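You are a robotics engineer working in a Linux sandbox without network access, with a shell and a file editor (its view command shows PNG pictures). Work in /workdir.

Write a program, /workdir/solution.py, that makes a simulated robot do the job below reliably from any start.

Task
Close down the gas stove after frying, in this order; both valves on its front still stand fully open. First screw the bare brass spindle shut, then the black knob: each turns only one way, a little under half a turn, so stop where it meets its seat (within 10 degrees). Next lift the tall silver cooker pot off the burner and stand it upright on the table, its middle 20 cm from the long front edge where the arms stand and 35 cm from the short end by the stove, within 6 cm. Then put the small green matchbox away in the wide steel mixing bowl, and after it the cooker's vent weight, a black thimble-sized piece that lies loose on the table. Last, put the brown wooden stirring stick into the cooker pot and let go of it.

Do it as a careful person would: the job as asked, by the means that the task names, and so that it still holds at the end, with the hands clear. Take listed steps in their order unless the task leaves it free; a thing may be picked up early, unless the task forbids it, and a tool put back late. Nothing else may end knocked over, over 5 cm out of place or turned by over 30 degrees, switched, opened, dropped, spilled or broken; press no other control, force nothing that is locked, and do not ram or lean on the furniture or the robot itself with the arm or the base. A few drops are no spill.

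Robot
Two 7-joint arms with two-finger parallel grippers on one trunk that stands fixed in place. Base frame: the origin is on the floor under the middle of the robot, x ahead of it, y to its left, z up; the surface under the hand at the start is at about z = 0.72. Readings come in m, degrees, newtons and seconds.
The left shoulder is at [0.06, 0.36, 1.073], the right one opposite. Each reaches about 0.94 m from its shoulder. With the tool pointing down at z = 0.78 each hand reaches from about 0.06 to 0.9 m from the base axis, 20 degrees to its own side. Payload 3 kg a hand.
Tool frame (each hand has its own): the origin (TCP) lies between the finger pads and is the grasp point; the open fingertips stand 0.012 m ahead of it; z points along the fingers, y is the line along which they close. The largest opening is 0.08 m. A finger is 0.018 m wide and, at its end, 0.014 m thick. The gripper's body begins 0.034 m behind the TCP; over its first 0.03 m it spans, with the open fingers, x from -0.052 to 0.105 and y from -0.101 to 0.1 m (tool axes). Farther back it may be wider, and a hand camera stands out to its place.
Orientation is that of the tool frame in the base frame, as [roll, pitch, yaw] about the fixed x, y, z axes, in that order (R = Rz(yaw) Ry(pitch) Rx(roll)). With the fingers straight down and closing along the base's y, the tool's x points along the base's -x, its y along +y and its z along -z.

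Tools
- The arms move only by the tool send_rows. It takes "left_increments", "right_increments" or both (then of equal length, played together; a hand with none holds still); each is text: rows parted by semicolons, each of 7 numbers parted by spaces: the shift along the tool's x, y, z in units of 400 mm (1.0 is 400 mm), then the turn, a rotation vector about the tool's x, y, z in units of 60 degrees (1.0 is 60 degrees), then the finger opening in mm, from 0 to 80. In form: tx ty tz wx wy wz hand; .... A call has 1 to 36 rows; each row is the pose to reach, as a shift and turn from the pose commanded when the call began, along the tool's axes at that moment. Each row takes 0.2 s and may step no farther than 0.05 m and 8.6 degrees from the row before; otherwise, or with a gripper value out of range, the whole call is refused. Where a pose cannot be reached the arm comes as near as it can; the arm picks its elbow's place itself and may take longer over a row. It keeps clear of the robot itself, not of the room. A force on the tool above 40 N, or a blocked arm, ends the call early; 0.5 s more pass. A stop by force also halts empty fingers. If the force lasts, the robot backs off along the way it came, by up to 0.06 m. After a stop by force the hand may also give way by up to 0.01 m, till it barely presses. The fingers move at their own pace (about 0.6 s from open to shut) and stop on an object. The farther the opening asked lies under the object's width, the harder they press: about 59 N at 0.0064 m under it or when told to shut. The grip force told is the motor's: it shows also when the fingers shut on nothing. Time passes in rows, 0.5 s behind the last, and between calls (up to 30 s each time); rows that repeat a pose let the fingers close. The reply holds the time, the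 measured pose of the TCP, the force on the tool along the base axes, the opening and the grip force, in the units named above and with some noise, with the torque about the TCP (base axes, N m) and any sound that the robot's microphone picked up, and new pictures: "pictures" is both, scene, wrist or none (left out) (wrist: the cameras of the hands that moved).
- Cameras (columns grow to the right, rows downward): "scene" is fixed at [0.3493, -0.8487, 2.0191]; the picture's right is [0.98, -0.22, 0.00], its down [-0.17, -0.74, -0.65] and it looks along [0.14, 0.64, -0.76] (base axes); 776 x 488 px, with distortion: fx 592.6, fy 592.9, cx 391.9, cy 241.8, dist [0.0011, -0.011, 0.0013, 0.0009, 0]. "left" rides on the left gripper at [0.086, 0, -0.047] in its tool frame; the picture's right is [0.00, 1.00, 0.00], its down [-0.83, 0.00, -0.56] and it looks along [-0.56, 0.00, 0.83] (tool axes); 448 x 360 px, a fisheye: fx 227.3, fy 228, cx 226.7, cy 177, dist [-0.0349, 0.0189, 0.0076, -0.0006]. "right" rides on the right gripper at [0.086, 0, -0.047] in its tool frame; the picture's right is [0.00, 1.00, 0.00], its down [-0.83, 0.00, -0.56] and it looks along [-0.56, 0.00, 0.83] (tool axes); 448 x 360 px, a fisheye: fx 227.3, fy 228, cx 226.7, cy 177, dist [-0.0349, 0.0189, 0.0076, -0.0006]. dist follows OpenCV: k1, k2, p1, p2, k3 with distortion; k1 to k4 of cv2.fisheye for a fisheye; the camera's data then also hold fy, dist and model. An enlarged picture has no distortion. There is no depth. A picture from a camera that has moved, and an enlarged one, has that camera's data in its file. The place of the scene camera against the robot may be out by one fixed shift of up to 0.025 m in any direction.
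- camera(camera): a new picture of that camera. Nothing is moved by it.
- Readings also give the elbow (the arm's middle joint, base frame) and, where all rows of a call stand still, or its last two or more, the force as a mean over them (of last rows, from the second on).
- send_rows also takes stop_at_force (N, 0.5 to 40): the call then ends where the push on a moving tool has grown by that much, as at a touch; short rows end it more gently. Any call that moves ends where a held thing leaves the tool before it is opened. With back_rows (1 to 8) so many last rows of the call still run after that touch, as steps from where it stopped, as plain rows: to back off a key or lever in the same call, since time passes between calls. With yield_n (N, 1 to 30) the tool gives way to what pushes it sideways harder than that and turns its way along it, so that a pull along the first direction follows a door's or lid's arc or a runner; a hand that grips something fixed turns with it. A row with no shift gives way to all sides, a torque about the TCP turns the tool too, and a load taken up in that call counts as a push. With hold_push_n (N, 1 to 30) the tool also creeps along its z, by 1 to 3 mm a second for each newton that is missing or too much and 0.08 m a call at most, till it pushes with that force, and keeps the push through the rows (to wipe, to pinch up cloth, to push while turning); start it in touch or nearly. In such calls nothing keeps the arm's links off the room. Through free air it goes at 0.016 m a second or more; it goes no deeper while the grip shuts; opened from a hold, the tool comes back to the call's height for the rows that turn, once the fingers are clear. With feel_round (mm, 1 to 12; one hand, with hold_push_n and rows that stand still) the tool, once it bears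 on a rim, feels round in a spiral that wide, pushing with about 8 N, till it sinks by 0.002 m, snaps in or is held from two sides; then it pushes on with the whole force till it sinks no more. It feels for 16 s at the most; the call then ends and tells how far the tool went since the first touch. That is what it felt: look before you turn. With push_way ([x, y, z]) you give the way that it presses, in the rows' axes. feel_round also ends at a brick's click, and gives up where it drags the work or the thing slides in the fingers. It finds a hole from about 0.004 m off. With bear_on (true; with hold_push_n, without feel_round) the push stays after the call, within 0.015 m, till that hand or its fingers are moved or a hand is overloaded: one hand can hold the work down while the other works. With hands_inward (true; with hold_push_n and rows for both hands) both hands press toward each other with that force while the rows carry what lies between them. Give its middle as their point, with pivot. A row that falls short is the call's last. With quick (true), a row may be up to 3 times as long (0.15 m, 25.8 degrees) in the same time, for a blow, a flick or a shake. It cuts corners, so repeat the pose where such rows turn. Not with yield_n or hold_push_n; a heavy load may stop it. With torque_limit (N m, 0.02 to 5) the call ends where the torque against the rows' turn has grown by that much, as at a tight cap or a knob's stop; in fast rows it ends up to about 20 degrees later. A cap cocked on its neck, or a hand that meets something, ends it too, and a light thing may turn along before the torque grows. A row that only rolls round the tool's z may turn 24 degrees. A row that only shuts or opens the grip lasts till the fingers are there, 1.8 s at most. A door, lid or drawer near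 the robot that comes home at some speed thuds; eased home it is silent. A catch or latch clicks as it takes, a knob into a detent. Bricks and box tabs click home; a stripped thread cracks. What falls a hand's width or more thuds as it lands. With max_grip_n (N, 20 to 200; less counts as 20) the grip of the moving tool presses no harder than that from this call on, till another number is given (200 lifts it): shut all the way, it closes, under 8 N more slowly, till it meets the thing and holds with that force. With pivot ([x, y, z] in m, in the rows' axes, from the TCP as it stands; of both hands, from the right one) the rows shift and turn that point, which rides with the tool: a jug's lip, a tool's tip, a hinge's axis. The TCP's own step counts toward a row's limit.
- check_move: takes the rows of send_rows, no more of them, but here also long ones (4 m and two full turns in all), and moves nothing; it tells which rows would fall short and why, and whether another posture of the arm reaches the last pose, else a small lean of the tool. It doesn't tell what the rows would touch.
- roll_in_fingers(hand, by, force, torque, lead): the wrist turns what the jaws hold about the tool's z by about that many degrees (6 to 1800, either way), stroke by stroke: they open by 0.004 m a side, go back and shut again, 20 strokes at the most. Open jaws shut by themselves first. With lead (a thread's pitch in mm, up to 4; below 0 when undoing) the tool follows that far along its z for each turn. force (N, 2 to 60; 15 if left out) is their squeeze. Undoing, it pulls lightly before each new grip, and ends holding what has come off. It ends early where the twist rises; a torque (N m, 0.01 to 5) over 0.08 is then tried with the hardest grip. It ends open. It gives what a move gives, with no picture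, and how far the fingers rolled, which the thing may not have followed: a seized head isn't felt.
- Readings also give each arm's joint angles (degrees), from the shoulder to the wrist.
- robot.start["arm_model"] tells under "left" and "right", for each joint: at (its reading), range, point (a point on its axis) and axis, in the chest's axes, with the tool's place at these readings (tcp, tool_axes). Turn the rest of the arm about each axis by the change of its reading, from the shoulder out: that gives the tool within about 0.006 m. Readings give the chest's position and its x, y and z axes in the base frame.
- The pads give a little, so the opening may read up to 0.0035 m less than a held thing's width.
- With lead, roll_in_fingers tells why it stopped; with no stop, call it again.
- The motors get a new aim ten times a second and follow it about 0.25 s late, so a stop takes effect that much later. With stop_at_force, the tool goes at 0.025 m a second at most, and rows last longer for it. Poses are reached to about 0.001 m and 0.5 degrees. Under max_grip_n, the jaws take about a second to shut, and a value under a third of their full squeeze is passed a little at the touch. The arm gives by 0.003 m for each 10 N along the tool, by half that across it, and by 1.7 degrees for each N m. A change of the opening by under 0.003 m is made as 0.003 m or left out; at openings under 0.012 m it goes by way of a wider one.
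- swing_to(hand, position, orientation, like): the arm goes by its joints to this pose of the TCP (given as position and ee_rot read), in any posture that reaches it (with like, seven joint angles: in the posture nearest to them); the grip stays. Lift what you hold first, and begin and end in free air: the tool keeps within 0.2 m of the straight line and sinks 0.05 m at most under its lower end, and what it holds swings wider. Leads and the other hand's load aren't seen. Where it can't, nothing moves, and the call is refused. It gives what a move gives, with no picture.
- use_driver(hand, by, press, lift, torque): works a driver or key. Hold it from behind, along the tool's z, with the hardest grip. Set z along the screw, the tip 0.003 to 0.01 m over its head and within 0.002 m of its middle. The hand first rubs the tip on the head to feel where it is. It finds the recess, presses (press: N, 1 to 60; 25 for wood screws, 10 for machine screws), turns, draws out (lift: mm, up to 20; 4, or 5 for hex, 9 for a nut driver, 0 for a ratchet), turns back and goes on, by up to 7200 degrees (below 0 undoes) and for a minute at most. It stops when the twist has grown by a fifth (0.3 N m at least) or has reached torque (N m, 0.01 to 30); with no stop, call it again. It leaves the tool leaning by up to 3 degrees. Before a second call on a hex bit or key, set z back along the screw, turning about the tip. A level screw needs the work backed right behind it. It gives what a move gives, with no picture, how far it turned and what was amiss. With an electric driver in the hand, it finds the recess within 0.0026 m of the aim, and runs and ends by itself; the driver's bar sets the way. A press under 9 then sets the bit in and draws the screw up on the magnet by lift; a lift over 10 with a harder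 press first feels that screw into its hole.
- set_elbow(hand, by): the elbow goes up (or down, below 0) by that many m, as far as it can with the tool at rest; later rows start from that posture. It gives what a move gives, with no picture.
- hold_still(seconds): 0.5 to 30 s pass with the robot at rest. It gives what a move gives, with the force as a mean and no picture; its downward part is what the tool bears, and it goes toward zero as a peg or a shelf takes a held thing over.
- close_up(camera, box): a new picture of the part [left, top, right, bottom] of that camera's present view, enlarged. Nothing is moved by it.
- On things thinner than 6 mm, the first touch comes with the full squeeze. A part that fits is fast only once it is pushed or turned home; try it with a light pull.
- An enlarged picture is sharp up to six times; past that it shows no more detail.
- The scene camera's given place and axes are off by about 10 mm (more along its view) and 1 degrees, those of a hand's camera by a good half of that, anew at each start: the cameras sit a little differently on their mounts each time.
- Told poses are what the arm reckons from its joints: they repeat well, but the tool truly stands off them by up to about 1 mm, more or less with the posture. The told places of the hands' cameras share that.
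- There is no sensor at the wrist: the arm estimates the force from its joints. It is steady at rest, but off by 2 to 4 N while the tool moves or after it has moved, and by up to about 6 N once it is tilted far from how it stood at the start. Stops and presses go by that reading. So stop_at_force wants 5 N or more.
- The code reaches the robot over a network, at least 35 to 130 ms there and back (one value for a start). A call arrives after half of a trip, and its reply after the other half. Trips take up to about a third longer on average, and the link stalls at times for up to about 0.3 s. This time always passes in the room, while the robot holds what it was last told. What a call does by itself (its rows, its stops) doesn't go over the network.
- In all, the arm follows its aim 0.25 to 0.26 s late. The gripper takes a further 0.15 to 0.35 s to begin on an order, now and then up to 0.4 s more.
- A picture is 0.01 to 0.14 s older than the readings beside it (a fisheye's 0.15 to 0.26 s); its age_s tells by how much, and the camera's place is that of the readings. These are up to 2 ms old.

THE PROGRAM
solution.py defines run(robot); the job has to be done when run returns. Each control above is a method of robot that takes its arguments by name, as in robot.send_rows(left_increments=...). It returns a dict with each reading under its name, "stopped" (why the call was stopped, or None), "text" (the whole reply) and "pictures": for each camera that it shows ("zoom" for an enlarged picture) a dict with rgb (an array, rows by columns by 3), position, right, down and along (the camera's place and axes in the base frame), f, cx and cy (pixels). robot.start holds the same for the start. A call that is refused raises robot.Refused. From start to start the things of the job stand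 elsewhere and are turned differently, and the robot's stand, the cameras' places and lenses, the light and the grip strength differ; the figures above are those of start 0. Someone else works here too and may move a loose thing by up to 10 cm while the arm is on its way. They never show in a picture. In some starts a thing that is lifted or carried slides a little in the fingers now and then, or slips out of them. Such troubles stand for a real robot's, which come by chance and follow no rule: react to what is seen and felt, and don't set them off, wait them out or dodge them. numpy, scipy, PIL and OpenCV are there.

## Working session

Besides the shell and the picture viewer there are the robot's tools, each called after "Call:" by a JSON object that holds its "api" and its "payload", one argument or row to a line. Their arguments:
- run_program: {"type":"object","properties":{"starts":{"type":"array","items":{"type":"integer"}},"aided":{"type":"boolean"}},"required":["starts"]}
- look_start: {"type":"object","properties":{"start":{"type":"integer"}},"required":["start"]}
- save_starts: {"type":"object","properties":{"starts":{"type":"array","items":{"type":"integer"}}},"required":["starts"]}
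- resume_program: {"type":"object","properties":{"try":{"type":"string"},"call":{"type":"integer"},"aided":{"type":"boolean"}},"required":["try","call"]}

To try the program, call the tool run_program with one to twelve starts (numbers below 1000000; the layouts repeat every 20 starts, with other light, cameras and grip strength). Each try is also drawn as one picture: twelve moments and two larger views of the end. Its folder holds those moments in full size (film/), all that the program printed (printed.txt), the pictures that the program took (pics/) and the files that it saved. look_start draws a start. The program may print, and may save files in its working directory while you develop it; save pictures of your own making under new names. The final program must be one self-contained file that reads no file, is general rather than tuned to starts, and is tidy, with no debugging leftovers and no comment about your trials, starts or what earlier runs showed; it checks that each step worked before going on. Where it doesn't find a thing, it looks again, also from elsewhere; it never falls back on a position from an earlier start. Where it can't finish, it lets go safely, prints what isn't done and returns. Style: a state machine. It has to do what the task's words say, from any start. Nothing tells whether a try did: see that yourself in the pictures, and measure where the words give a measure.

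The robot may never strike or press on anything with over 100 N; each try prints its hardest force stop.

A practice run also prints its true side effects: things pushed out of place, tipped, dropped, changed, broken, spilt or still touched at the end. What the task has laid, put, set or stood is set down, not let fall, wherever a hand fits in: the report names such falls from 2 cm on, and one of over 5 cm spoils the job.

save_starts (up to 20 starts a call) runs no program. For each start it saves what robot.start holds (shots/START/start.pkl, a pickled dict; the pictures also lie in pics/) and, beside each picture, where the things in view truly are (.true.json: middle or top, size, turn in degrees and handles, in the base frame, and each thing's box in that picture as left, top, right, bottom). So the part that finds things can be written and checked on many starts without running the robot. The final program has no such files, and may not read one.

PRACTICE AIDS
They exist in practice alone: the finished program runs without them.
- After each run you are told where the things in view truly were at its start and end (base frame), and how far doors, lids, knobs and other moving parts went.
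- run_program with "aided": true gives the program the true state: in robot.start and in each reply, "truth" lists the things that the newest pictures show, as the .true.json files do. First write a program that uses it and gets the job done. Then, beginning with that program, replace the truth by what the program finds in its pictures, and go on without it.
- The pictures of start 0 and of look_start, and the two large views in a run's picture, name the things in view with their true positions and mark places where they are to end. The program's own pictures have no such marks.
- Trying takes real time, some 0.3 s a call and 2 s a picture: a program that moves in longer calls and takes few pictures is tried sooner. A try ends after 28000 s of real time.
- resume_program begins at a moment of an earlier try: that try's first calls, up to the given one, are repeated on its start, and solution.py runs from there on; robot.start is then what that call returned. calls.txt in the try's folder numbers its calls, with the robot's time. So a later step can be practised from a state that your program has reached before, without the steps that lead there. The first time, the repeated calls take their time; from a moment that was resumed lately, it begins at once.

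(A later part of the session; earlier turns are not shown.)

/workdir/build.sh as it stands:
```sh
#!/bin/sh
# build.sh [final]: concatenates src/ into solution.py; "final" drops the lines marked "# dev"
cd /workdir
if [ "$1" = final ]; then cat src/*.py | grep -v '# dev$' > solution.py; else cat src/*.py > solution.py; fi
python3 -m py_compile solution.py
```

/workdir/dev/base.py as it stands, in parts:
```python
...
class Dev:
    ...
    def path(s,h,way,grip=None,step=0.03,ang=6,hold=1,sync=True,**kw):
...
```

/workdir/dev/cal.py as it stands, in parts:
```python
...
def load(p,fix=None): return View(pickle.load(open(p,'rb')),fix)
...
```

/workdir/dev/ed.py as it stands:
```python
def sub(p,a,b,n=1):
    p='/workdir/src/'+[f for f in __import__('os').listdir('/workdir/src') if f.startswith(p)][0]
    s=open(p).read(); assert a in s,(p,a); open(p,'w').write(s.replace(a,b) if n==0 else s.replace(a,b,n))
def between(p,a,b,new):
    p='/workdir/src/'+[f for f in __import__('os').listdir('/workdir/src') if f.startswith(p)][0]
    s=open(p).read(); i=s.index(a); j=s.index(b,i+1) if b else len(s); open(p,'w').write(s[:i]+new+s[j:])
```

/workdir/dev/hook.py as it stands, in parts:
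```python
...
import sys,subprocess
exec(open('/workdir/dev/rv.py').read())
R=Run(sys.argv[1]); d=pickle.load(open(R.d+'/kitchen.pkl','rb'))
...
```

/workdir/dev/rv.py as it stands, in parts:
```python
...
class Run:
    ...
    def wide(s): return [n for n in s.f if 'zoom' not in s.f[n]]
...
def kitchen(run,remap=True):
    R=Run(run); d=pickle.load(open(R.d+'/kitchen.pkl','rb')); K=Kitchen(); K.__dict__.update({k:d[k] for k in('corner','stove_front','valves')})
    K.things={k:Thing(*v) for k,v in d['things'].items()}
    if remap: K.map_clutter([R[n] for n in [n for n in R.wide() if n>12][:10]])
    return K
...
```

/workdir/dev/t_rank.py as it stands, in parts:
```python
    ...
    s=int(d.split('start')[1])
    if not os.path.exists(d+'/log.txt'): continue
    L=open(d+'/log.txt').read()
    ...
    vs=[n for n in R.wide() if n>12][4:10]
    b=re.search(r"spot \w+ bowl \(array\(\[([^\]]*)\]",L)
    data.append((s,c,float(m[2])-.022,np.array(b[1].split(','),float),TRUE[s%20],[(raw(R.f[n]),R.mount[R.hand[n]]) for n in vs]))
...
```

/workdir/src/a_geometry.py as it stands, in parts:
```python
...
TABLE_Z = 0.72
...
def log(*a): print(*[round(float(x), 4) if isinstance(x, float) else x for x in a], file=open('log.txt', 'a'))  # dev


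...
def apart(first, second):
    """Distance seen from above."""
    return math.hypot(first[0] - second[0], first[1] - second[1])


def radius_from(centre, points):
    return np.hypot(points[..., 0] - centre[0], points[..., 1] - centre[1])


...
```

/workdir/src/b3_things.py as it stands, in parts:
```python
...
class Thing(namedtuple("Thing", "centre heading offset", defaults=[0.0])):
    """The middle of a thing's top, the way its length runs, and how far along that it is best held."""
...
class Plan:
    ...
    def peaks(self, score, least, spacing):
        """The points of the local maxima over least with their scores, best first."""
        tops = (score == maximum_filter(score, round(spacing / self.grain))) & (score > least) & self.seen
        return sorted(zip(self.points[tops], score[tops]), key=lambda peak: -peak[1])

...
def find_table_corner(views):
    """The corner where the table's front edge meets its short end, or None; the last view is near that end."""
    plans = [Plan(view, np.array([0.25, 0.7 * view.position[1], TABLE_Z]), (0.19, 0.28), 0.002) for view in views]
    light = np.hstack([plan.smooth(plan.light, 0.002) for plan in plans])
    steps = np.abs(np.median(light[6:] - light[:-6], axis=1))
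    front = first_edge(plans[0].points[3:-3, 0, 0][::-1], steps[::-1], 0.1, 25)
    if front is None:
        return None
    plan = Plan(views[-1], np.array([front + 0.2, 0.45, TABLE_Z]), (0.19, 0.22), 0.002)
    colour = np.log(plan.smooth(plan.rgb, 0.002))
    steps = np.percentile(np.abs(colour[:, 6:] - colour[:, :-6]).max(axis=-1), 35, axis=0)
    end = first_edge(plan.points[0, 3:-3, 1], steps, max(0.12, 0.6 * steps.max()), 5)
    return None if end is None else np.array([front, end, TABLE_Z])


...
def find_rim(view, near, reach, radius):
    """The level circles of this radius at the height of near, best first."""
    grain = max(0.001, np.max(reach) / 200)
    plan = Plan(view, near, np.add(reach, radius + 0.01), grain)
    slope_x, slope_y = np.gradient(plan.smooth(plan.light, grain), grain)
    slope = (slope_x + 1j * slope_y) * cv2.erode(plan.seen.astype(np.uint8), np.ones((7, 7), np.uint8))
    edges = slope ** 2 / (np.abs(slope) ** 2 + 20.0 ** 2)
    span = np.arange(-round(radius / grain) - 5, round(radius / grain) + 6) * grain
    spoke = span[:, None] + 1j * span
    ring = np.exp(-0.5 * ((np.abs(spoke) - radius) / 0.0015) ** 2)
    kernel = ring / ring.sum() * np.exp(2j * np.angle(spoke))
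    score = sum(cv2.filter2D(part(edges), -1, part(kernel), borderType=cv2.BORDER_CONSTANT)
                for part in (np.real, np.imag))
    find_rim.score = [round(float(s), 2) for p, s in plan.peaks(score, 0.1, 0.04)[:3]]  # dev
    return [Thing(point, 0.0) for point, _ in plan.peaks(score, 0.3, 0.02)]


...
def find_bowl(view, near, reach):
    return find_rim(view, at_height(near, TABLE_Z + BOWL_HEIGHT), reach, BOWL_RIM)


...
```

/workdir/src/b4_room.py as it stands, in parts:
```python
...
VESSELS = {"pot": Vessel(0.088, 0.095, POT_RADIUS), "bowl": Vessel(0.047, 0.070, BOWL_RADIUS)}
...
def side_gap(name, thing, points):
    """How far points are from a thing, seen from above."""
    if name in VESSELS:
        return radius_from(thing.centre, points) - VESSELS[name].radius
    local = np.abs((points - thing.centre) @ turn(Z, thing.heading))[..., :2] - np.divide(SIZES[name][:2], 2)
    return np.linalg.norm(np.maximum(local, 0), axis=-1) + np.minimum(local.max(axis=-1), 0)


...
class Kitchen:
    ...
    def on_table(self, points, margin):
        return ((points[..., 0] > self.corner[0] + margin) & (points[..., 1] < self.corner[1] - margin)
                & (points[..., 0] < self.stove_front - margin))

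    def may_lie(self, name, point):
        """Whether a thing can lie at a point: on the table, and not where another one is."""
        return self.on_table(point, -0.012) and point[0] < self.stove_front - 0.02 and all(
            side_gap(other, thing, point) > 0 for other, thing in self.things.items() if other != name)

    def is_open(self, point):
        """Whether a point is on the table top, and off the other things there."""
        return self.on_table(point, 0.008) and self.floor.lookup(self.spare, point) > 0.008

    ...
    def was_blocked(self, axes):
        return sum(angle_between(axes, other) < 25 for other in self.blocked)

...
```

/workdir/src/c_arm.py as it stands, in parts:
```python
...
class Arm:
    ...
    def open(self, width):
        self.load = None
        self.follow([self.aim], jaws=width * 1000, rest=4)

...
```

```bash
cd /workdir && cat > /tmp/t1.py <<'EOF'
exec(open('/workdir/dev/rv.py').read())
import re
from multiprocessing import Pool
exec(open('/workdir/src/b3_things.py').read().replace("return [Thing(point, 0.0) for point, _ in plan.peaks(score, 0.3, 0.02)]","return [Thing(point, s) for point, s in plan.peaks(score, 0.2, 0.02)]"))
def job(d):
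    try:
        t=open(d+'/log.txt').read()
        if 'STATE review' not in t: return []
        K=kitchen(d,False); R=Run(d)
        bowls=np.array([[float(x) for x in m.split(',')] for m in re.findall(r'spot \w+ bowl \(array\(\[([^\]]*)\]',t)])
    except Exception as e: return []
    out=[]; K.things={}
    for n in R.wide():
        j=json.load(open(R.f[n][:-4]+'.json')); p=np.array(j['position'])
        if abs(p[2]-1.2)>0.01: continue
        for b in find_bowl(R[n],np.array([K.corner[0]+0.22,p[1],TABLE_Z]),(0.27,0.42)):
            if K.may_lie('bowl',b.centre) and radius_from(b.centre,bowls).min()>0.04 and apart(b.centre,K.pot_goal)>0.1:
                out.append((round(float(b.heading),2),os.path.basename(d),n,tuple((b.centre-K.corner+[.183,.423,0])[:2].round(2))))
    return out
with Pool(2) as P: res=sum(P.map(job,sorted(glob.glob('/workdir/runs/059_*')+glob.glob('/workdir/runs/06*'))),[])
print(len(res)); [print(r) for r in sorted(res)[-8:]]
EOF
python3 /tmp/t1.py; grep -h -A1 '^place' runs/05[69]_*/log.txt runs/06*/log.txt | grep -E '^spot.*(bowl|pot)' | sed 's/.*\[\([0-9.]*\)[],].*/\1/' | sort -n | head -5 | tr '\n' ' '
```

```text
3063
(0.44, '063_start326', 56, (0.59, -0.18))
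(0.45, '059_start232', 47, (0.59, -0.19))
(0.45, '059_start246', 57, (0.59, -0.18))
(0.45, '060_start302', 55, (0.59, -0.19))
(0.45, '063_start316', 55, (0.59, -0.19))
(0.46, '063_start314', 55, (0.59, -0.19))
(0.47, '059_start278', 56, (0.59, -0.18))
(0.48, '063_start317', 56, (0.59, -0.18))
0.51 0.59 0.59 0.61 0.62 
```

```bash
cd /workdir && sed -i 's/^print(len(res)); .*/pickle.dump(res,open("\/tmp\/false.pkl","wb"))/' /tmp/t1.py && sed -i "s/out.append((round(float(b.heading),2),os.path.basename(d),n,/out.append((round(float(b.heading),2),os.path.basename(d),round(p[0]-K.corner[0]+.183,2),/" /tmp/t1.py && python3 /tmp/t1.py && python3 - <<'EOF'
import pickle
from collections import defaultdict
res=pickle.load(open('/tmp/false.pkl','rb'))
g=defaultdict(list)
for s,d,px,(x,y) in res:
    if s>=0.3: g[(round(x/0.03)*0.03,round(y/0.06)*0.06,'near' if px<0.45 else 'far')].append(s)
for k,v in sorted(g.items()): print([round(float(a),2) for a in k[:2]],k[2],len(v),max(v))
EOF
```

```text
[0.24, -0.18] near 1 0.3
[0.24, -0.12] near 4 0.33
[0.27, -0.42] near 1 0.31
[0.27, -0.18] near 3 0.33
[0.27, -0.12] near 9 0.35
[0.27, -0.06] near 1 0.31
[0.27, 0.42] near 1 0.31
[0.3, -0.18] near 3 0.34
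[0.3, -0.12] near 2 0.31
[0.33, 0.0] near 1 0.31
[0.33, 0.42] near 3 0.3
[0.36, -0.12] near 2 0.3
[0.36, -0.06] near 1 0.3
[0.36, 0.42] near 7 0.36
[0.39, -0.12] near 5 0.36
[0.39, 0.42] near 1 0.32
[0.45, 0.42] far 1 0.31
[0.48, 0.42] far 3 0.36
[0.51, 0.42] far 1 0.34
[0.57, -0.24] far 1 0.3
[0.57, -0.18] far 29 0.42
[0.57, -0.12] far 9 0.33
[0.57, 0.3] near 2 0.32
[0.6, -0.48] far 5 0.31
[0.6, -0.42] far 6 0.32
[0.6, -0.3] far 13 0.42
[0.6, -0.24] far 25 0.34
[0.6, -0.18] far 46 0.48
[0.6, -0.12] far 2 0.34
[0.6, -0.06] far 2 0.38
[0.6, 0.0] far 2 0.39
[0.63, -0.48] far 5 0.3
[0.63, -0.3] far 3 0.4
[0.63, -0.24] far 7 0.34
[0.63, -0.18] far 3 0.31
[0.63, -0.12] far 3 0.3
[0.63, 0.0] far 1 0.35
```

```bash
cd /workdir && cat > /tmp/e.py <<'EOF'
exec(open('/workdir/dev/ed.py').read())
between('b4','    def may_lie','    def is_open','''    def may_lie(self, name, point):
        """Whether a thing can lie at a point: on the table, and not where another one is."""
        foot = VESSELS[name].floor if name in VESSELS else 0.0
        return self.on_table(point, foot - 0.012) and point[0] < self.stove_front - 0.02 - foot and all(
            side_gap(other, thing, point) > 0 for other, thing in self.things.items() if other != name)

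''')
sub('b3','plan.peaks(score, 0.3, 0.02)]','plan.peaks(score, 0.44, 0.02)]')
EOF
python3 /tmp/e.py; ./build.sh; grep -h -e 'grasp weight' -e '^down' runs/063_start338/log.txt | cut -c1-130 | tail -8; for s in 310 319; do echo == $s; sed -n '/STATE stick/,$p' runs/063_start$s/log.txt | grep -e '^grasp' -e '^spot.*stick' -e stays -e '^shut' -e SETBACK -e '^touch' -e '^stop' | sed 's/stopped in row.*one//' | cut -c1-125; done
```

```text
grasp weight right [ 0.4708 -0.471   0.7364] [(3.5, 'r', True), (3.64, 'r', False), (3.68, 'r', False)] 0 -21
grasp weight right [ 0.468  -0.4728  0.7364] [(3.46, 'r', True), (3.58, 'r', False), (3.63, 'r', False)] 0 -21
down 0.0098 [-2.5  0.9  0. ]
grasp weight right [ 0.467  -0.473   0.7358] [(3.67, 'r', True), (3.72, 'r', False), (4.15, 'r', False)] -30 -14
down 0.0189 [-0.3  1.4  4.6]
grasp weight right [ 0.4678 -0.4722  0.7369] [(4.57, 'r', True), (4.92, 'r', False), (5.01, 'r', False)] 135 30
down 0.002 [-0.4  0.6 -0.4]
down 0.0012 [-0.2  1.6  1.4]
== 310
grasp stick left [0.4631 0.4513 0.734 ] [(0.52, 'l', True), (0.71, 'l', False), (1.45, 'l', False)] 19 0
spot left stick (array([0.3875, 0.4287, 0.726 ]), 19) 
grasp stick left [0.4633 0.4543 0.734 ] [(0.52, 'l', True), (0.73, 'l', False), (1.45, 'l', False)] 19 0
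spot left stick (array([0.387 , 0.4268, 0.726 ]), 18) 
stays [0.0015966090323415731, 0.1228662807383474]
touch 0.003 0.4 6.6 0.7324
shut 0.0 0.0232 [-0.3  2.3  0.9]
SETBACK stick the fingers have not closed on the stick where they should
grasp stick left [0.463  0.4517 0.734 ] [(0.52, 'l', True), (0.74, 'l', False), (1.45, 'l', False)] 18 0
spot left stick None 
spot left stick (array([0.3251, 0.407 , 0.726 ]), 20) 
grasp stick left [0.4004 0.434  0.734 ] [(0.97, 'l', True), (1.14, 'l', False), (1.73, 'l', False)] 20 0
spot left stick (array([0.326 , 0.4098, 0.726 ]), 20) 
stays [0.0009103798486839415, 0.1124644348163923, 0.12482663752459433]
touch 0.004 1.8 7.3 0.7322
shut 0.0232 0.0232 [-1.8  1.   1. ]
stop left  [0.4013 0.4368 0.8755] [-1.1  1.8  0.8] 0.0062
SETBACK stick the left arm was stopped ()
spot left stick (array([0.3576, 0.4201, 0.726 ]), 16) 
grasp stick left [0.4344 0.4424 0.734 ] [(0.74, 'l', True), (1.0, 'l', False), (1.65, 'l', False)] 16 0
spot left stick (array([0.3568, 0.4227, 0.726 ]), 16) 
stays [0.0009714091331275082, 0.115214667807896, 0.12425070011656983]
touch 0.003 1.4 4.9 0.7321
shut 0.0232 0.0232 [0.8 1.4 2.8]
== 319
grasp stick left [0.3963 0.2955 0.734 ] [(0.23, 'l', True), (1.01, 'r', False), (1.51, 'l', False)] -34 0
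spot left stick (array([0.4627, 0.2527, 0.726 ]), 146) 
stays [0.00043355139871371293]
touch 0.003 0.5 6.3 0.7323
shut 0.0233 0.0232 [-0.9 -1.6  0.2]
stop left  [0.3973 0.298  0.8955] [-0.9 -0.1 -1.4] 0.0122
SETBACK stick the left arm was stopped ()
spot left stick (array([0.4333, 0.2699, 0.726 ]), 144) 
grasp stick left [0.3689 0.3173 0.734 ] [(0.6, 'l', True), (1.01, 'l', False), (1.1, 'r', False)] -36 0
spot left stick (array([0.4339, 0.272 , 0.726 ]), 144) 
stays [0.0006917495955727244]
touch 0.004 -0.1 6.1 0.7322
shut 0.0 0.0232 [ 0.2 -1.3 -0.5]
SETBACK stick the fingers have not closed on the stick where they should
grasp stick left [0.3695 0.3195 0.734 ] [(0.6, 'l', True), (1.01, 'l', False), (1.13, 'r', False)] -36 0
spot left stick (array([0.4851, 0.3479, 0.726 ]), 143) 
grasp stick left [0.421  0.3957 0.734 ] [(0.0, 'l', True), (0.5, 'l', False), (0.93, 'l', False)] -37 0
spot left stick (array([0.4848, 0.3493, 0.726 ]), 143) 
stays [0.0007344387099177802]
touch 0.004 -0.1 5.2 0.7321
shut 0.0233 0.0232 [-0.1  1.3 -0.6]
```

```bash
cd /workdir && sed -i 's/angle_between(axes, other) < 25 for other/angle_between(axes, other) < 40 for other/' src/b4_room.py && ./build.sh
```

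```text
(no output)
```

Call:
{"api": "run_program", "payload": {
  "starts": [311,340,341,342,343,344,345,346,347,348,349,350]
}}

```text
start 311: the program ran to its end; ended at 521 s after 323 calls; force stops 1, the hardest at 40 N; side effects: wooden stirring stick was let fall 2 cm into its place; picture: runs/064_start311/film.png
truly, at the start (base frame, m): black gas knob middle [0.711, -0.092, 0.795], turned to 160.0 degrees (shut 0.0, open 160.0); pressure cooker pot middle [0.883, 0.253, 0.913], turned -90.0 degrees; cooking table top [0.585, -0.316, 0.72], turned -90.0 degrees; matchbox middle [0.622, 0.228, 0.727], turned -42.0 degrees; steel mixing bowl middle [0.337, -0.162, 0.751], turned -178.0 degrees; cooker vent weight middle [0.296, -0.315, 0.729], turned 159.0 degrees; wooden stirring stick middle [0.374, 0.159, 0.724], turned -102.0 degrees; power key middle [0.744, -0.147, 0.898], slid to -0.0 (shut 0.0, open 0.002)
truly, at the end (base frame, m): brass gas spindle middle [0.711, 0.272, 0.795], turned to 0.0 degrees (shut 0.0, open 160.0); black gas knob middle [0.711, -0.092, 0.795], turned to 0.0 degrees (shut 0.0, open 160.0); pressure cooker pot middle [0.423, 0.074, 0.788], turned -91.0 degrees; cooking table top [0.585, -0.316, 0.72], turned -90.0 degrees; matchbox middle [0.345, -0.157, 0.731], turned -147.0 degrees; steel mixing bowl middle [0.337, -0.162, 0.751], turned -178.0 degrees; cooker vent weight middle [0.322, -0.139, 0.733], turned -112.0 degrees; wooden stirring stick middle [0.42, 0.074, 0.768], turned -73.0 degrees
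truly, parts that move: black gas knob turns from 0 (shut) to 160 (open) degrees: 160 at the start, -0 to 160 on the way, 0 at the end; power key slides from 0 (shut) to 2 (open) mm: -0 at the start, -0 to -0 on the way, -0 at the end; brass gas spindle turns from 0 (shut) to 160 (open) degrees: 160 at the start, 0 to 160 on the way, 0 at the end; plus key slides from 0 (shut) to 2 (open) mm: -0 at the start, -0 to -0 on the way, -0 at the end; minus key slides from 0 (shut) to 2 (open) mm: -0 at the start, -0 to -0 on the way, -0 at the end; matchbox tray slides from 0 (shut) to 36 (open) mm: 0 at the start, 0 to 0 on the way, 0 at the end

start 340: the program ran to its end; ended at 592 s after 356 calls; force stops 3, the hardest at 41 N; side effects: wooden stirring stick was let fall 2 cm into its place; picture: runs/064_start340/film.png
truly, at the start (base frame, m): black gas knob middle [0.661, -0.092, 0.795], turned to 160.0 degrees (shut 0.0, open 160.0); pressure cooker pot middle [0.833, 0.253, 0.913], turned -90.0 degrees; cooking table top [0.535, -0.316, 0.72], turned -90.0 degrees; matchbox middle [0.572, 0.228, 0.727], turned -42.0 degrees; steel mixing bowl middle [0.272, -0.136, 0.751], turned 73.0 degrees; cooker vent weight middle [0.279, -0.287, 0.729], turned 101.0 degrees; wooden stirring stick middle [0.303, 0.286, 0.724], turned 175.0 degrees
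truly, at the end (base frame, m): black gas knob middle [0.661, -0.092, 0.795], turned to 0.0 degrees (shut 0.0, open 160.0); pressure cooker pot middle [0.38, 0.071, 0.788], turned -92.0 degrees; cooking table top [0.535, -0.316, 0.72], turned -90.0 degrees; matchbox middle [0.286, -0.13, 0.731], turned -150.0 degrees; steel mixing bowl middle [0.272, -0.136, 0.751], turned 73.0 degrees; cooker vent weight middle [0.243, -0.147, 0.733], turned -172.0 degrees; wooden stirring stick middle [0.381, 0.071, 0.768], turned -105.0 degrees
truly, parts that move: black gas knob turns from 0 (shut) to 160 (open) degrees: 160 at the start, -0 to 160 on the way, 0 at the end; power key slides from 0 (shut) to 2 (open) mm: -0 at the start, -0 to -0 on the way, -0 at the end; plus key slides from 0 (shut) to 2 (open) mm: -0 at the start, -0 to -0 on the way, -0 at the end; minus key slides from 0 (shut) to 2 (open) mm: -0 at the start, -0 to -0 on the way, -0 at the end; brass gas spindle turns from 0 (shut) to 160 (open) degrees: 160 at the start, -0 to 160 on the way, 0 at the end; matchbox tray slides from 0 (shut) to 36 (open) mm: 0 at the start, 0 to 0 on the way, 0 at the end
stick: the fingers do not get down to the stick

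start 341: the program ran to its end; ended at 486 s after 277 calls; force stops 0; side effects: none; picture: runs/064_start341/film.png
truly, at the start (base frame, m): brass gas spindle middle [0.661, 0.272, 0.795], turned to 160.0 degrees (shut 0.0, open 160.0); black gas knob middle [0.661, -0.092, 0.795], turned to 160.0 degrees (shut 0.0, open 160.0); pressure cooker pot middle [0.833, 0.253, 0.913], turned -90.0 degrees; cooking table top [0.535, -0.316, 0.72], turned -90.0 degrees; matchbox middle [0.572, 0.228, 0.727], turned -42.0 degrees; steel mixing bowl middle [0.332, -0.146, 0.751], turned 29.0 degrees; cooker vent weight middle [0.407, -0.288, 0.729], turned 47.0 degrees; wooden stirring stick middle [0.248, 0.229, 0.724], turned -34.0 degrees; blue jar lid middle [0.598, -0.189, 0.838], turned -90.0 degrees; power key middle [0.694, -0.147, 0.898], slid to -0.0 (shut 0.0, open 0.002)
truly, at the end (base frame, m): brass gas spindle middle [0.661, 0.272, 0.795], turned to 0.0 degrees (shut 0.0, open 160.0); black gas knob middle [0.661, -0.092, 0.795], turned to 0.0 degrees (shut 0.0, open 160.0); pressure cooker pot middle [0.381, 0.072, 0.788], turned -90.0 degrees; cooking table top [0.535, -0.316, 0.72], turned -90.0 degrees; matchbox middle [0.336, -0.151, 0.731], turned -59.0 degrees; steel mixing bowl middle [0.332, -0.146, 0.751], turned 29.0 degrees; cooker vent weight middle [0.368, -0.126, 0.733], turned -59.0 degrees; wooden stirring stick middle [0.381, 0.071, 0.766], turned -90.0 degrees
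truly, parts that move: brass gas spindle turns from 0 (shut) to 160 (open) degrees: 160 at the start, -0 to 160 on the way, 0 at the end; black gas knob turns from 0 (shut) to 160 (open) degrees: 160 at the start, -0 to 160 on the way, 0 at the end; power key slides from 0 (shut) to 2 (open) mm: -0 at the start, -0 to -0 on the way, -0 at the end; plus key slides from 0 (shut) to 2 (open) mm: -0 at the start, -0 to -0 on the way, -0 at the end; minus key slides from 0 (shut) to 2 (open) mm: -0 at the start, -0 to -0 on the way, -0 at the end; matchbox tray slides from 0 (shut) to 36 (open) mm: 0 at the start, 0 to 0 on the way, 0 at the end

start 342: the program ran to its end; ended at 526 s after 289 calls; force stops 0; side effects: wooden stirring stick was let fall 2 cm into its place; picture: runs/064_start342/film.png
truly, at the start (base frame, m): brass gas spindle middle [0.661, 0.322, 0.795], turned to 160.0 degrees (shut 0.0, open 160.0); black gas knob middle [0.661, -0.042, 0.795], turned to 160.0 degrees (shut 0.0, open 160.0); pressure cooker pot middle [0.833, 0.303, 0.913], turned -90.0 degrees; cooking table top [0.535, -0.266, 0.72], turned -90.0 degrees; matchbox middle [0.572, 0.278, 0.727], turned -42.0 degrees; steel mixing bowl middle [0.266, -0.156, 0.751], turned -77.0 degrees; cooker vent weight middle [0.352, -0.298, 0.729], turned 17.0 degrees; wooden stirring stick middle [0.353, 0.25, 0.724], turned -8.0 degrees; power key middle [0.694, -0.097, 0.898], slid to -0.0 (shut 0.0, open 0.002); plus key middle [0.703, -0.057, 0.9], slid to -0.0 (shut 0.0, open 0.002); blue jar lid middle [0.598, -0.139, 0.838], turned -90.0 degrees; minus key middle [0.709, 0.033, 0.9], slid to -0.0 (shut 0.0, open 0.002); egg middle [0.824, -0.052,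 0.927], turned 169.0 degrees; egg middle [0.83, 0.002, 0.927], turned 22.0 degrees; egg middle [0.875, -0.056, 0.927], turned -178.0 degrees; induction cooktop middle [0.833, -0.023, 0.872], turned -94.0 degrees
truly, at the end (base frame, m): brass gas spindle middle [0.661, 0.322, 0.795], turned to 0.0 degrees (shut 0.0, open 160.0); black gas knob middle [0.661, -0.042, 0.795], turned to 0.0 degrees (shut 0.0, open 160.0); pressure cooker pot middle [0.378, 0.125, 0.788], turned -92.0 degrees; cooking table top [0.535, -0.266, 0.72], turned -90.0 degrees; matchbox middle [0.27, -0.147, 0.731], turned -120.0 degrees; steel mixing bowl middle [0.266, -0.156, 0.751], turned -77.0 degrees; cooker vent weight middle [0.241, -0.141, 0.733], turned -163.0 degrees; wooden stirring stick middle [0.378, 0.125, 0.768], turned -76.0 degrees
truly, parts that move: brass gas spindle turns from 0 (shut) to 160 (open) degrees: 160 at the start, -0 to 160 on the way, 0 at the end; black gas knob turns from 0 (shut) to 160 (open) degrees: 160 at the start, -0 to 160 on the way, 0 at the end; power key slides from 0 (shut) to 2 (open) mm: -0 at the start, -0 to -0 on the way, -0 at the end; plus key slides from 0 (shut) to 2 (open) mm: -0 at the start, -0 to -0 on the way, -0 at the end; minus key slides from 0 (shut) to 2 (open) mm: -0 at the start, -0 to -0 on the way, -0 at the end; matchbox tray slides from 0 (shut) to 36 (open) mm: 0 at the start, 0 to 0 on the way, 0 at the end
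stick: the fingers have not closed on the stick where they should

start 343: the program ran to its end; ended at 484 s after 280 calls; force stops 0; side effects: none; picture: runs/064_start343/film.png
truly, at the start (base frame, m): black gas knob middle [0.661, -0.092, 0.795], turned to 160.0 degrees (shut 0.0, open 160.0); pressure cooker pot middle [0.833, 0.253, 0.913], turned -90.0 degrees; cooking table top [0.535, -0.316, 0.72], turned -90.0 degrees; matchbox middle [0.572, 0.228, 0.727], turned -42.0 degrees; steel mixing bowl middle [0.342, -0.322, 0.751], turned -109.0 degrees; cooker vent weight middle [0.477, -0.345, 0.729], turned -28.0 degrees; wooden stirring stick middle [0.388, 0.252, 0.724], turned 8.0 degrees; power key middle [0.694, -0.147, 0.898], slid to -0.0 (shut 0.0, open 0.002); plus key middle [0.703, -0.107, 0.9], slid to -0.0 (shut 0.0, open 0.002); blue jar lid middle [0.598, -0.189, 0.838], turned -90.0 degrees; minus key middle [0.709, -0.017, 0.9], slid to -0.0 (shut 0.0, open 0.002)
truly, at the end (base frame, m): brass gas spindle middle [0.661, 0.272, 0.795], turned to 0.0 degrees (shut 0.0, open 160.0); black gas knob middle [0.661, -0.092, 0.795], turned to 0.0 degrees (shut 0.0, open 160.0); pressure cooker pot middle [0.374, 0.071, 0.788], turned -93.0 degrees; cooking table top [0.535, -0.316, 0.72], turned -90.0 degrees; matchbox middle [0.346, -0.312, 0.731], turned -122.0 degrees; steel mixing bowl middle [0.342, -0.322, 0.751], turned -109.0 degrees; cooker vent weight middle [0.364, -0.335, 0.733], turned -43.0 degrees; wooden stirring stick middle [0.374, 0.073, 0.771], turned -73.0 degrees
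truly, parts that move: black gas knob turns from 0 (shut) to 160 (open) degrees: 160 at the start, -0 to 160 on the way, 0 at the end; power key slides from 0 (shut) to 2 (open) mm: -0 at the start, -0 to -0 on the way, -0 at the end; plus key slides from 0 (shut) to 2 (open) mm: -0 at the start, -0 to -0 on the way, -0 at the end; minus key slides from 0 (shut) to 2 (open) mm: -0 at the start, -0 to -0 on the way, -0 at the end; brass gas spindle turns from 0 (shut) to 160 (open) degrees: 160 at the start, -0 to 160 on the way, 0 at the end; matchbox tray slides from 0 (shut) to 36 (open) mm: 0 at the start, 0 to 0 on the way, 0 at the end
stick: something is in the way above the stick

start 344: the program ran to its end; ended at 469 s after 271 calls; force stops 0; side effects: none; picture: runs/064_start344/film.png
truly, at the start (base frame, m): black gas knob middle [0.711, -0.092, 0.795], turned to 160.0 degrees (shut 0.0, open 160.0); pressure cooker pot middle [0.883, 0.253, 0.913], turned -90.0 degrees; cooking table top [0.585, -0.316, 0.72], turned -90.0 degrees; matchbox middle [0.622, 0.228, 0.727], turned -42.0 degrees; steel mixing bowl middle [0.374, -0.16, 0.751], turned 131.0 degrees; cooker vent weight middle [0.479, -0.481, 0.729], turned -130.0 degrees; wooden stirring stick middle [0.377, 0.35, 0.724], turned 49.0 degrees; power key middle [0.744, -0.147, 0.898], slid to -0.0 (shut 0.0, open 0.002); plus key middle [0.753, -0.107, 0.9], slid to -0.0 (shut 0.0, open 0.002); blue jar lid middle [0.648, -0.189, 0.838], turned -90.0 degrees; minus key middle [0.759, -0.017, 0.9], slid to -0.0 (shut 0.0, open 0.002)
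truly, at the end (base frame, m): brass gas spindle middle [0.711, 0.272, 0.795], turned to 0.0 degrees (shut 0.0, open 160.0); black gas knob middle [0.711, -0.092, 0.795], turned to 0.0 degrees (shut 0.0, open 160.0); pressure cooker pot middle [0.425, 0.076, 0.788], turned -93.0 degrees; cooking table top [0.585, -0.316, 0.72], turned -90.0 degrees; matchbox middle [0.37, -0.145, 0.731], turned -75.0 degrees; steel mixing bowl middle [0.374, -0.16, 0.751], turned 131.0 degrees; cooker vent weight middle [0.385, -0.19, 0.733], turned -10.0 degrees; wooden stirring stick middle [0.421, 0.077, 0.768], turned 108.0 degrees
truly, parts that move: black gas knob turns from 0 (shut) to 160 (open) degrees: 160 at the start, -0 to 160 on the way, 0 at the end; power key slides from 0 (shut) to 2 (open) mm: -0 at the start, -0 to -0 on the way, -0 at the end; plus key slides from 0 (shut) to 2 (open) mm: -0 at the start, -0 to -0 on the way, -0 at the end; minus key slides from 0 (shut) to 2 (open) mm: -0 at the start, -0 to -0 on the way, -0 at the end; brass gas spindle turns from 0 (shut) to 160 (open) degrees: 160 at the start, -0 to 160 on the way, 0 at the end; matchbox tray slides from 0 (shut) to 36 (open) mm: 0 at the start, 0 to 0 on the way, 0 at the end

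start 345: the program ran to its end; ended at 566 s after 371 calls; force stops 0; side effects: none; picture: runs/064_start345/film.png
truly, at the start (base frame, m): brass gas spindle middle [0.661, 0.322, 0.795], turned to 160.0 degrees (shut 0.0, open 160.0); black gas knob middle [0.661, -0.042, 0.795], turned to 160.0 degrees (shut 0.0, open 160.0); pressure cooker pot middle [0.833, 0.303, 0.913], turned -90.0 degrees; cooking table top [0.535, -0.266, 0.72], turned -90.0 degrees; matchbox middle [0.572, 0.278, 0.727], turned -42.0 degrees; steel mixing bowl middle [0.384, -0.086, 0.751], turned -21.0 degrees; cooker vent weight middle [0.207, -0.218, 0.729], turned 91.0 degrees; wooden stirring stick middle [0.283, 0.35, 0.724], turned 7.0 degrees; power key middle [0.694, -0.097, 0.898], slid to -0.0 (shut 0.0, open 0.002); plus key middle [0.703, -0.057, 0.9], slid to -0.0 (shut 0.0, open 0.002); minus key middle [0.709, 0.033, 0.9], slid to -0.0 (shut 0.0, open 0.002)
truly, at the end (base frame, m): brass gas spindle middle [0.661, 0.322, 0.795], turned to 0.0 degrees (shut 0.0, open 160.0); black gas knob middle [0.661, -0.042, 0.795], turned to 0.0 degrees (shut 0.0, open 160.0); pressure cooker pot middle [0.372, 0.114, 0.788], turned -99.0 degrees; cooking table top [0.535, -0.266, 0.72], turned -90.0 degrees; matchbox middle [0.389, -0.094, 0.731], turned -44.0 degrees; steel mixing bowl middle [0.384, -0.086, 0.751], turned -21.0 degrees; cooker vent weight middle [0.361, -0.107, 0.733], turned 137.0 degrees; wooden stirring stick middle [0.37, 0.112, 0.77], turned -121.0 degrees
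truly, parts that move: brass gas spindle turns from 0 (shut) to 160 (open) degrees: 160 at the start, -0 to 160 on the way, 0 at the end; black gas knob turns from 0 (shut) to 160 (open) degrees: 160 at the start, -0 to 160 on the way, 0 at the end; power key slides from 0 (shut) to 2 (open) mm: -0 at the start, -0 to -0 on the way, -0 at the end; plus key slides from 0 (shut) to 2 (open) mm: -0 at the start, -0 to -0 on the way, -0 at the end; minus key slides from 0 (shut) to 2 (open) mm: -0 at the start, -0 to -0 on the way, -0 at the end; matchbox tray slides from 0 (shut) to 36 (open) mm: 0 at the start, 0 to 0 on the way, 0 at the end

start 346: the program ran to its end; ended at 412 s after 245 calls; force stops 0; side effects: none; picture: runs/064_start346/film.png
truly, at the start (base frame, m): brass gas spindle middle [0.661, 0.272, 0.795], turned to 160.0 degrees (shut 0.0, open 160.0); black gas knob middle [0.661, -0.092, 0.795], turned to 160.0 degrees (shut 0.0, open 160.0); pressure cooker pot middle [0.833, 0.253, 0.913], turned -90.0 degrees; cooking table top [0.535, -0.316, 0.72], turned -90.0 degrees; matchbox middle [0.572, 0.228, 0.727], turned -42.0 degrees; steel mixing bowl middle [0.26, -0.195, 0.751], turned 1.0 degrees; cooker vent weight middle [0.398, -0.281, 0.729], turned 27.0 degrees; wooden stirring stick middle [0.479, 0.405, 0.724], turned 175.0 degrees; power key middle [0.694, -0.147, 0.898], slid to -0.0 (shut 0.0, open 0.002); plus key middle [0.703, -0.107, 0.9], slid to -0.0 (shut 0.0, open 0.002)
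truly, at the end (base frame, m): brass gas spindle middle [0.661, 0.272, 0.795], turned to 0.0 degrees (shut 0.0, open 160.0); black gas knob middle [0.661, -0.092, 0.795], turned to 0.0 degrees (shut 0.0, open 160.0); pressure cooker pot middle [0.373, 0.07, 0.788], turned -94.0 degrees; cooking table top [0.535, -0.316, 0.72], turned -90.0 degrees; matchbox middle [0.265, -0.183, 0.731], turned -122.0 degrees; steel mixing bowl middle [0.26, -0.195, 0.751], turned 1.0 degrees; cooker vent weight middle [0.245, -0.222, 0.733], turned -15.0 degrees; wooden stirring stick middle [0.37, 0.072, 0.771], turned 107.0 degrees
truly, parts that move: brass gas spindle turns from 0 (shut) to 160 (open) degrees: 160 at the start, -0 to 160 on the way, 0 at the end; black gas knob turns from 0 (shut) to 160 (open) degrees: 160 at the start, -0 to 160 on the way, 0 at the end; power key slides from 0 (shut) to 2 (open) mm: -0 at the start, -0 to -0 on the way, -0 at the end; plus key slides from 0 (shut) to 2 (open) mm: -0 at the start, -0 to -0 on the way, -0 at the end; minus key slides from 0 (shut) to 2 (open) mm: -0 at the start, -0 to -0 on the way, -0 at the end; matchbox tray slides from 0 (shut) to 36 (open) mm: 0 at the start, 0 to 0 on the way, 0 at the end

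start 347: the program ran to its end; ended at 479 s after 265 calls; force stops 0; side effects: none; picture: runs/064_start347/film.png
truly, at the start (base frame, m): brass gas spindle middle [0.761, 0.272, 0.795], turned to 160.0 degrees (shut 0.0, open 160.0); black gas knob middle [0.761, -0.092, 0.795], turned to 160.0 degrees (shut 0.0, open 160.0); pressure cooker pot middle [0.933, 0.253, 0.913], turned -90.0 degrees; cooking table top [0.635, -0.316, 0.72], turned -90.0 degrees; matchbox middle [0.672, 0.228, 0.727], turned -42.0 degrees; steel mixing bowl middle [0.479, -0.133, 0.751], turned -166.0 degrees; cooker vent weight middle [0.336, -0.401, 0.729], turned 74.0 degrees; wooden stirring stick middle [0.375, 0.404, 0.724], turned 169.0 degrees
truly, at the end (base frame, m): brass gas spindle middle [0.761, 0.271, 0.795], turned to 0.0 degrees (shut 0.0, open 160.0); black gas knob middle [0.761, -0.093, 0.795], turned to 0.0 degrees (shut 0.0, open 160.0); pressure cooker pot middle [0.478, 0.072, 0.788], turned -89.0 degrees; cooking table top [0.635, -0.316, 0.72], turned -90.0 degrees; matchbox middle [0.473, -0.139, 0.731], turned -135.0 degrees; steel mixing bowl middle [0.479, -0.133, 0.751], turned -166.0 degrees; cooker vent weight middle [0.506, -0.164, 0.733], turned 60.0 degrees; wooden stirring stick middle [0.481, 0.071, 0.767], turned 87.0 degrees
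truly, parts that move: brass gas spindle turns from 0 (shut) to 160 (open) degrees: 160 at the start, 0 to 160 on the way, 0 at the end; black gas knob turns from 0 (shut) to 160 (open) degrees: 160 at the start, -0 to 160 on the way, 0 at the end; minus key slides from 0 (shut) to 2 (open) mm: -0 at the start, -0 to -0 on the way, -0 at the end; matchbox tray slides from 0 (shut) to 36 (open) mm: 0 at the start, 0 to 0 on the way, 0 at the end; power key slides from 0 (shut) to 2 (open) mm: -0 at the start, -0 to -0 on the way, -0 at the end; plus key slides from 0 (shut) to 2 (open) mm: -0 at the start, -0 to -0 on the way, -0 at the end

start 348: the program ran to its end; ended at 506 s after 304 calls; force stops 0; side effects: none; picture: runs/064_start348/film.png
truly, at the start (base frame, m): brass gas spindle middle [0.761, 0.372, 0.795], turned to 160.0 degrees (shut 0.0, open 160.0); black gas knob middle [0.761, 0.008, 0.795], turned to 160.0 degrees (shut 0.0, open 160.0); pressure cooker pot middle [0.933, 0.353, 0.913], turned -90.0 degrees; cooking table top [0.635, -0.216, 0.72], turned -90.0 degrees; matchbox middle [0.672, 0.328, 0.727], turned -42.0 degrees; steel mixing bowl middle [0.349, -0.121, 0.751], turned -8.0 degrees; cooker vent weight middle [0.288, -0.287, 0.729], turned -108.0 degrees; wooden stirring stick middle [0.523, 0.441, 0.724], turned 19.0 degrees; power key middle [0.794, -0.047, 0.898], slid to -0.0 (shut 0.0, open 0.002); blue jar lid middle [0.698, -0.089, 0.838], turned -90.0 degrees; plus key middle [0.803, -0.007, 0.9], slid to -0.0 (shut 0.0, open 0.002)
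truly, at the end (base frame, m): brass gas spindle middle [0.761, 0.371, 0.795], turned to 0.0 degrees (shut 0.0, open 160.0); black gas knob middle [0.761, 0.007, 0.795], turned to 0.0 degrees (shut 0.0, open 160.0); pressure cooker pot middle [0.475, 0.178, 0.788], turned -90.0 degrees; cooking table top [0.635, -0.216, 0.72], turned -90.0 degrees; matchbox middle [0.355, -0.109, 0.731], turned -105.0 degrees; steel mixing bowl middle [0.349, -0.121, 0.751], turned -8.0 degrees; cooker vent weight middle [0.343, -0.151, 0.733], turned -63.0 degrees; wooden stirring stick middle [0.476, 0.177, 0.768], turned -73.0 degrees
truly, parts that move: brass gas spindle turns from 0 (shut) to 160 (open) degrees: 160 at the start, -0 to 160 on the way, 0 at the end; black gas knob turns from 0 (shut) to 160 (open) degrees: 160 at the start, -0 to 160 on the way, 0 at the end; power key slides from 0 (shut) to 2 (open) mm: -0 at the start, -0 to -0 on the way, -0 at the end; plus key slides from 0 (shut) to 2 (open) mm: -0 at the start, -0 to -0 on the way, -0 at the end; minus key slides from 0 (shut) to 2 (open) mm: -0 at the start, -0 to -0 on the way, -0 at the end; matchbox tray slides from 0 (shut) to 36 (open) mm: 0 at the start, 0 to 0 on the way, 0 at the end
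stick: the fingers have not closed on the stick where they should

start 349: the program ran to its end; ended at 608 s after 357 calls; force stops 1, the hardest at 43 N; side effects: wooden stirring stick was let fall 2 cm into its place; picture: runs/064_start349/film.png
truly, at the start (base frame, m): black gas knob middle [0.711, -0.042, 0.795], turned to 160.0 degrees (shut 0.0, open 160.0); pressure cooker pot middle [0.883, 0.303, 0.913], turned -90.0 degrees; cooking table top [0.585, -0.266, 0.72], turned -90.0 degrees; matchbox middle [0.622, 0.278, 0.727], turned -42.0 degrees; steel mixing bowl middle [0.339, -0.097, 0.751], turned -177.0 degrees; cooker vent weight middle [0.436, -0.419, 0.729], turned 45.0 degrees; wooden stirring stick middle [0.343, 0.299, 0.724], turned -158.0 degrees; plus key middle [0.753, -0.057, 0.9], slid to -0.0 (shut 0.0, open 0.002); blue jar lid middle [0.648, -0.139, 0.838], turned -90.0 degrees; egg middle [0.874, -0.052, 0.927], turned 169.0 degrees; egg middle [0.88, 0.002, 0.927], turned 22.0 degrees
truly, at the end (base frame, m): brass gas spindle middle [0.712, 0.322, 0.795], turned to 0.0 degrees (shut 0.0, open 160.0); black gas knob middle [0.711, -0.042, 0.795], turned to 0.0 degrees (shut 0.0, open 160.0); pressure cooker pot middle [0.424, 0.123, 0.788], turned -91.0 degrees; cooking table top [0.585, -0.266, 0.72], turned -90.0 degrees; matchbox middle [0.334, -0.085, 0.731], turned -73.0 degrees; steel mixing bowl middle [0.339, -0.097, 0.751], turned -177.0 degrees; cooker vent weight middle [0.348, -0.123, 0.733], turned -166.0 degrees; wooden stirring stick middle [0.42, 0.123, 0.768], turned -73.0 degrees
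truly, parts that move: black gas knob turns from 0 (shut) to 160 (open) degrees: 160 at the start, -0 to 160 on the way, 0 at the end; plus key slides from 0 (shut) to 2 (open) mm: -0 at the start, -0 to -0 on the way, -0 at the end; brass gas spindle turns from 0 (shut) to 160 (open) degrees: 160 at the start, -0 to 160 on the way, 0 at the end; power key slides from 0 (shut) to 2 (open) mm: -0 at the start, -0 to -0 on the way, -0 at the end; minus key slides from 0 (shut) to 2 (open) mm: -0 at the start, -0 to -0 on the way, -0 at the end; matchbox tray slides from 0 (shut) to 36 (open) mm: 0 at the start, 0 to 0 on the way, 0 at the end

start 350: the program ran to its end; ended at 431 s after 240 calls; force stops 0; side effects: none; picture: runs/064_start350/film.png
truly, at the start (base frame, m): brass gas spindle middle [0.661, 0.322, 0.795], turned to 160.0 degrees (shut 0.0, open 160.0); black gas knob middle [0.661, -0.042, 0.795], turned to 160.0 degrees (shut 0.0, open 160.0); pressure cooker pot middle [0.833, 0.303, 0.913], turned -90.0 degrees; cooking table top [0.535, -0.266, 0.72], turned -90.0 degrees; matchbox middle [0.572, 0.278, 0.727], turned -42.0 degrees; steel mixing bowl middle [0.255, -0.089, 0.751], turned 25.0 degrees; cooker vent weight middle [0.509, -0.2, 0.729], turned 41.0 degrees; wooden stirring stick middle [0.388, 0.427, 0.724], turned -161.0 degrees; power key middle [0.694, -0.097, 0.898], slid to -0.0 (shut 0.0, open 0.002); plus key middle [0.703, -0.057, 0.9], slid to -0.0 (shut 0.0, open 0.002)
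truly, at the end (base frame, m): brass gas spindle middle [0.661, 0.321, 0.795], turned to 0.0 degrees (shut 0.0, open 160.0); black gas knob middle [0.661, -0.043, 0.795], turned to 0.0 degrees (shut 0.0, open 160.0); pressure cooker pot middle [0.38, 0.126, 0.788], turned -89.0 degrees; cooking table top [0.535, -0.266, 0.72], turned -90.0 degrees; matchbox middle [0.252, -0.075, 0.731], turned -90.0 degrees; steel mixing bowl middle [0.255, -0.089, 0.751], turned 25.0 degrees; cooker vent weight middle [0.252, -0.111, 0.733], turned -32.0 degrees; wooden stirring stick middle [0.379, 0.126, 0.768], turned 62.0 degrees
truly, parts that move: brass gas spindle turns from 0 (shut) to 160 (open) degrees: 160 at the start, -0 to 160 on the way, 0 at the end; black gas knob turns from 0 (shut) to 160 (open) degrees: 160 at the start, -0 to 160 on the way, 0 at the end; power key slides from 0 (shut) to 2 (open) mm: -0 at the start, -0 to -0 on the way, -0 at the end; plus key slides from 0 (shut) to 2 (open) mm: -0 at the start, -0 to -0 on the way, -0 at the end; minus key slides from 0 (shut) to 2 (open) mm: -0 at the start, -0 to -0 on the way, -0 at the end; matchbox tray slides from 0 (shut) to 36 (open) mm: 0 at the start, 0 to 0 on the way, 0 at the end
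```

```bash
cd /workdir && ls && cat build.sh && wc -l src/*.py solution.py && ls runs | tail -15
```

```text
__pycache__
build.sh
dev
mont.py
pics
runs
shots
solution.py
src
start0
summ.py
v
#!/bin/sh
# build.sh [final]: concatenates src/ into solution.py; "final" drops the lines marked "# dev"
cd /workdir
if [ "$1" = final ]; then cat src/*.py | grep -v '# dev$' > solution.py; else cat src/*.py > solution.py; fi
python3 -m py_compile solution.py
   145 src/a_geometry.py
    72 src/b1_calib.py
    64 src/b2_valves.py
   245 src/b3_things.py
   150 src/b4_room.py
   230 src/c_arm.py
   198 src/d_plan.py
   618 src/e_job.py
  1722 solution.py
  3444 total
063_start326
063_start332
063_start338
064_start311
064_start340
064_start341
064_start342
064_start343
064_start344
064_start345
064_start346
064_start347
064_start348
064_start349
064_start350
```

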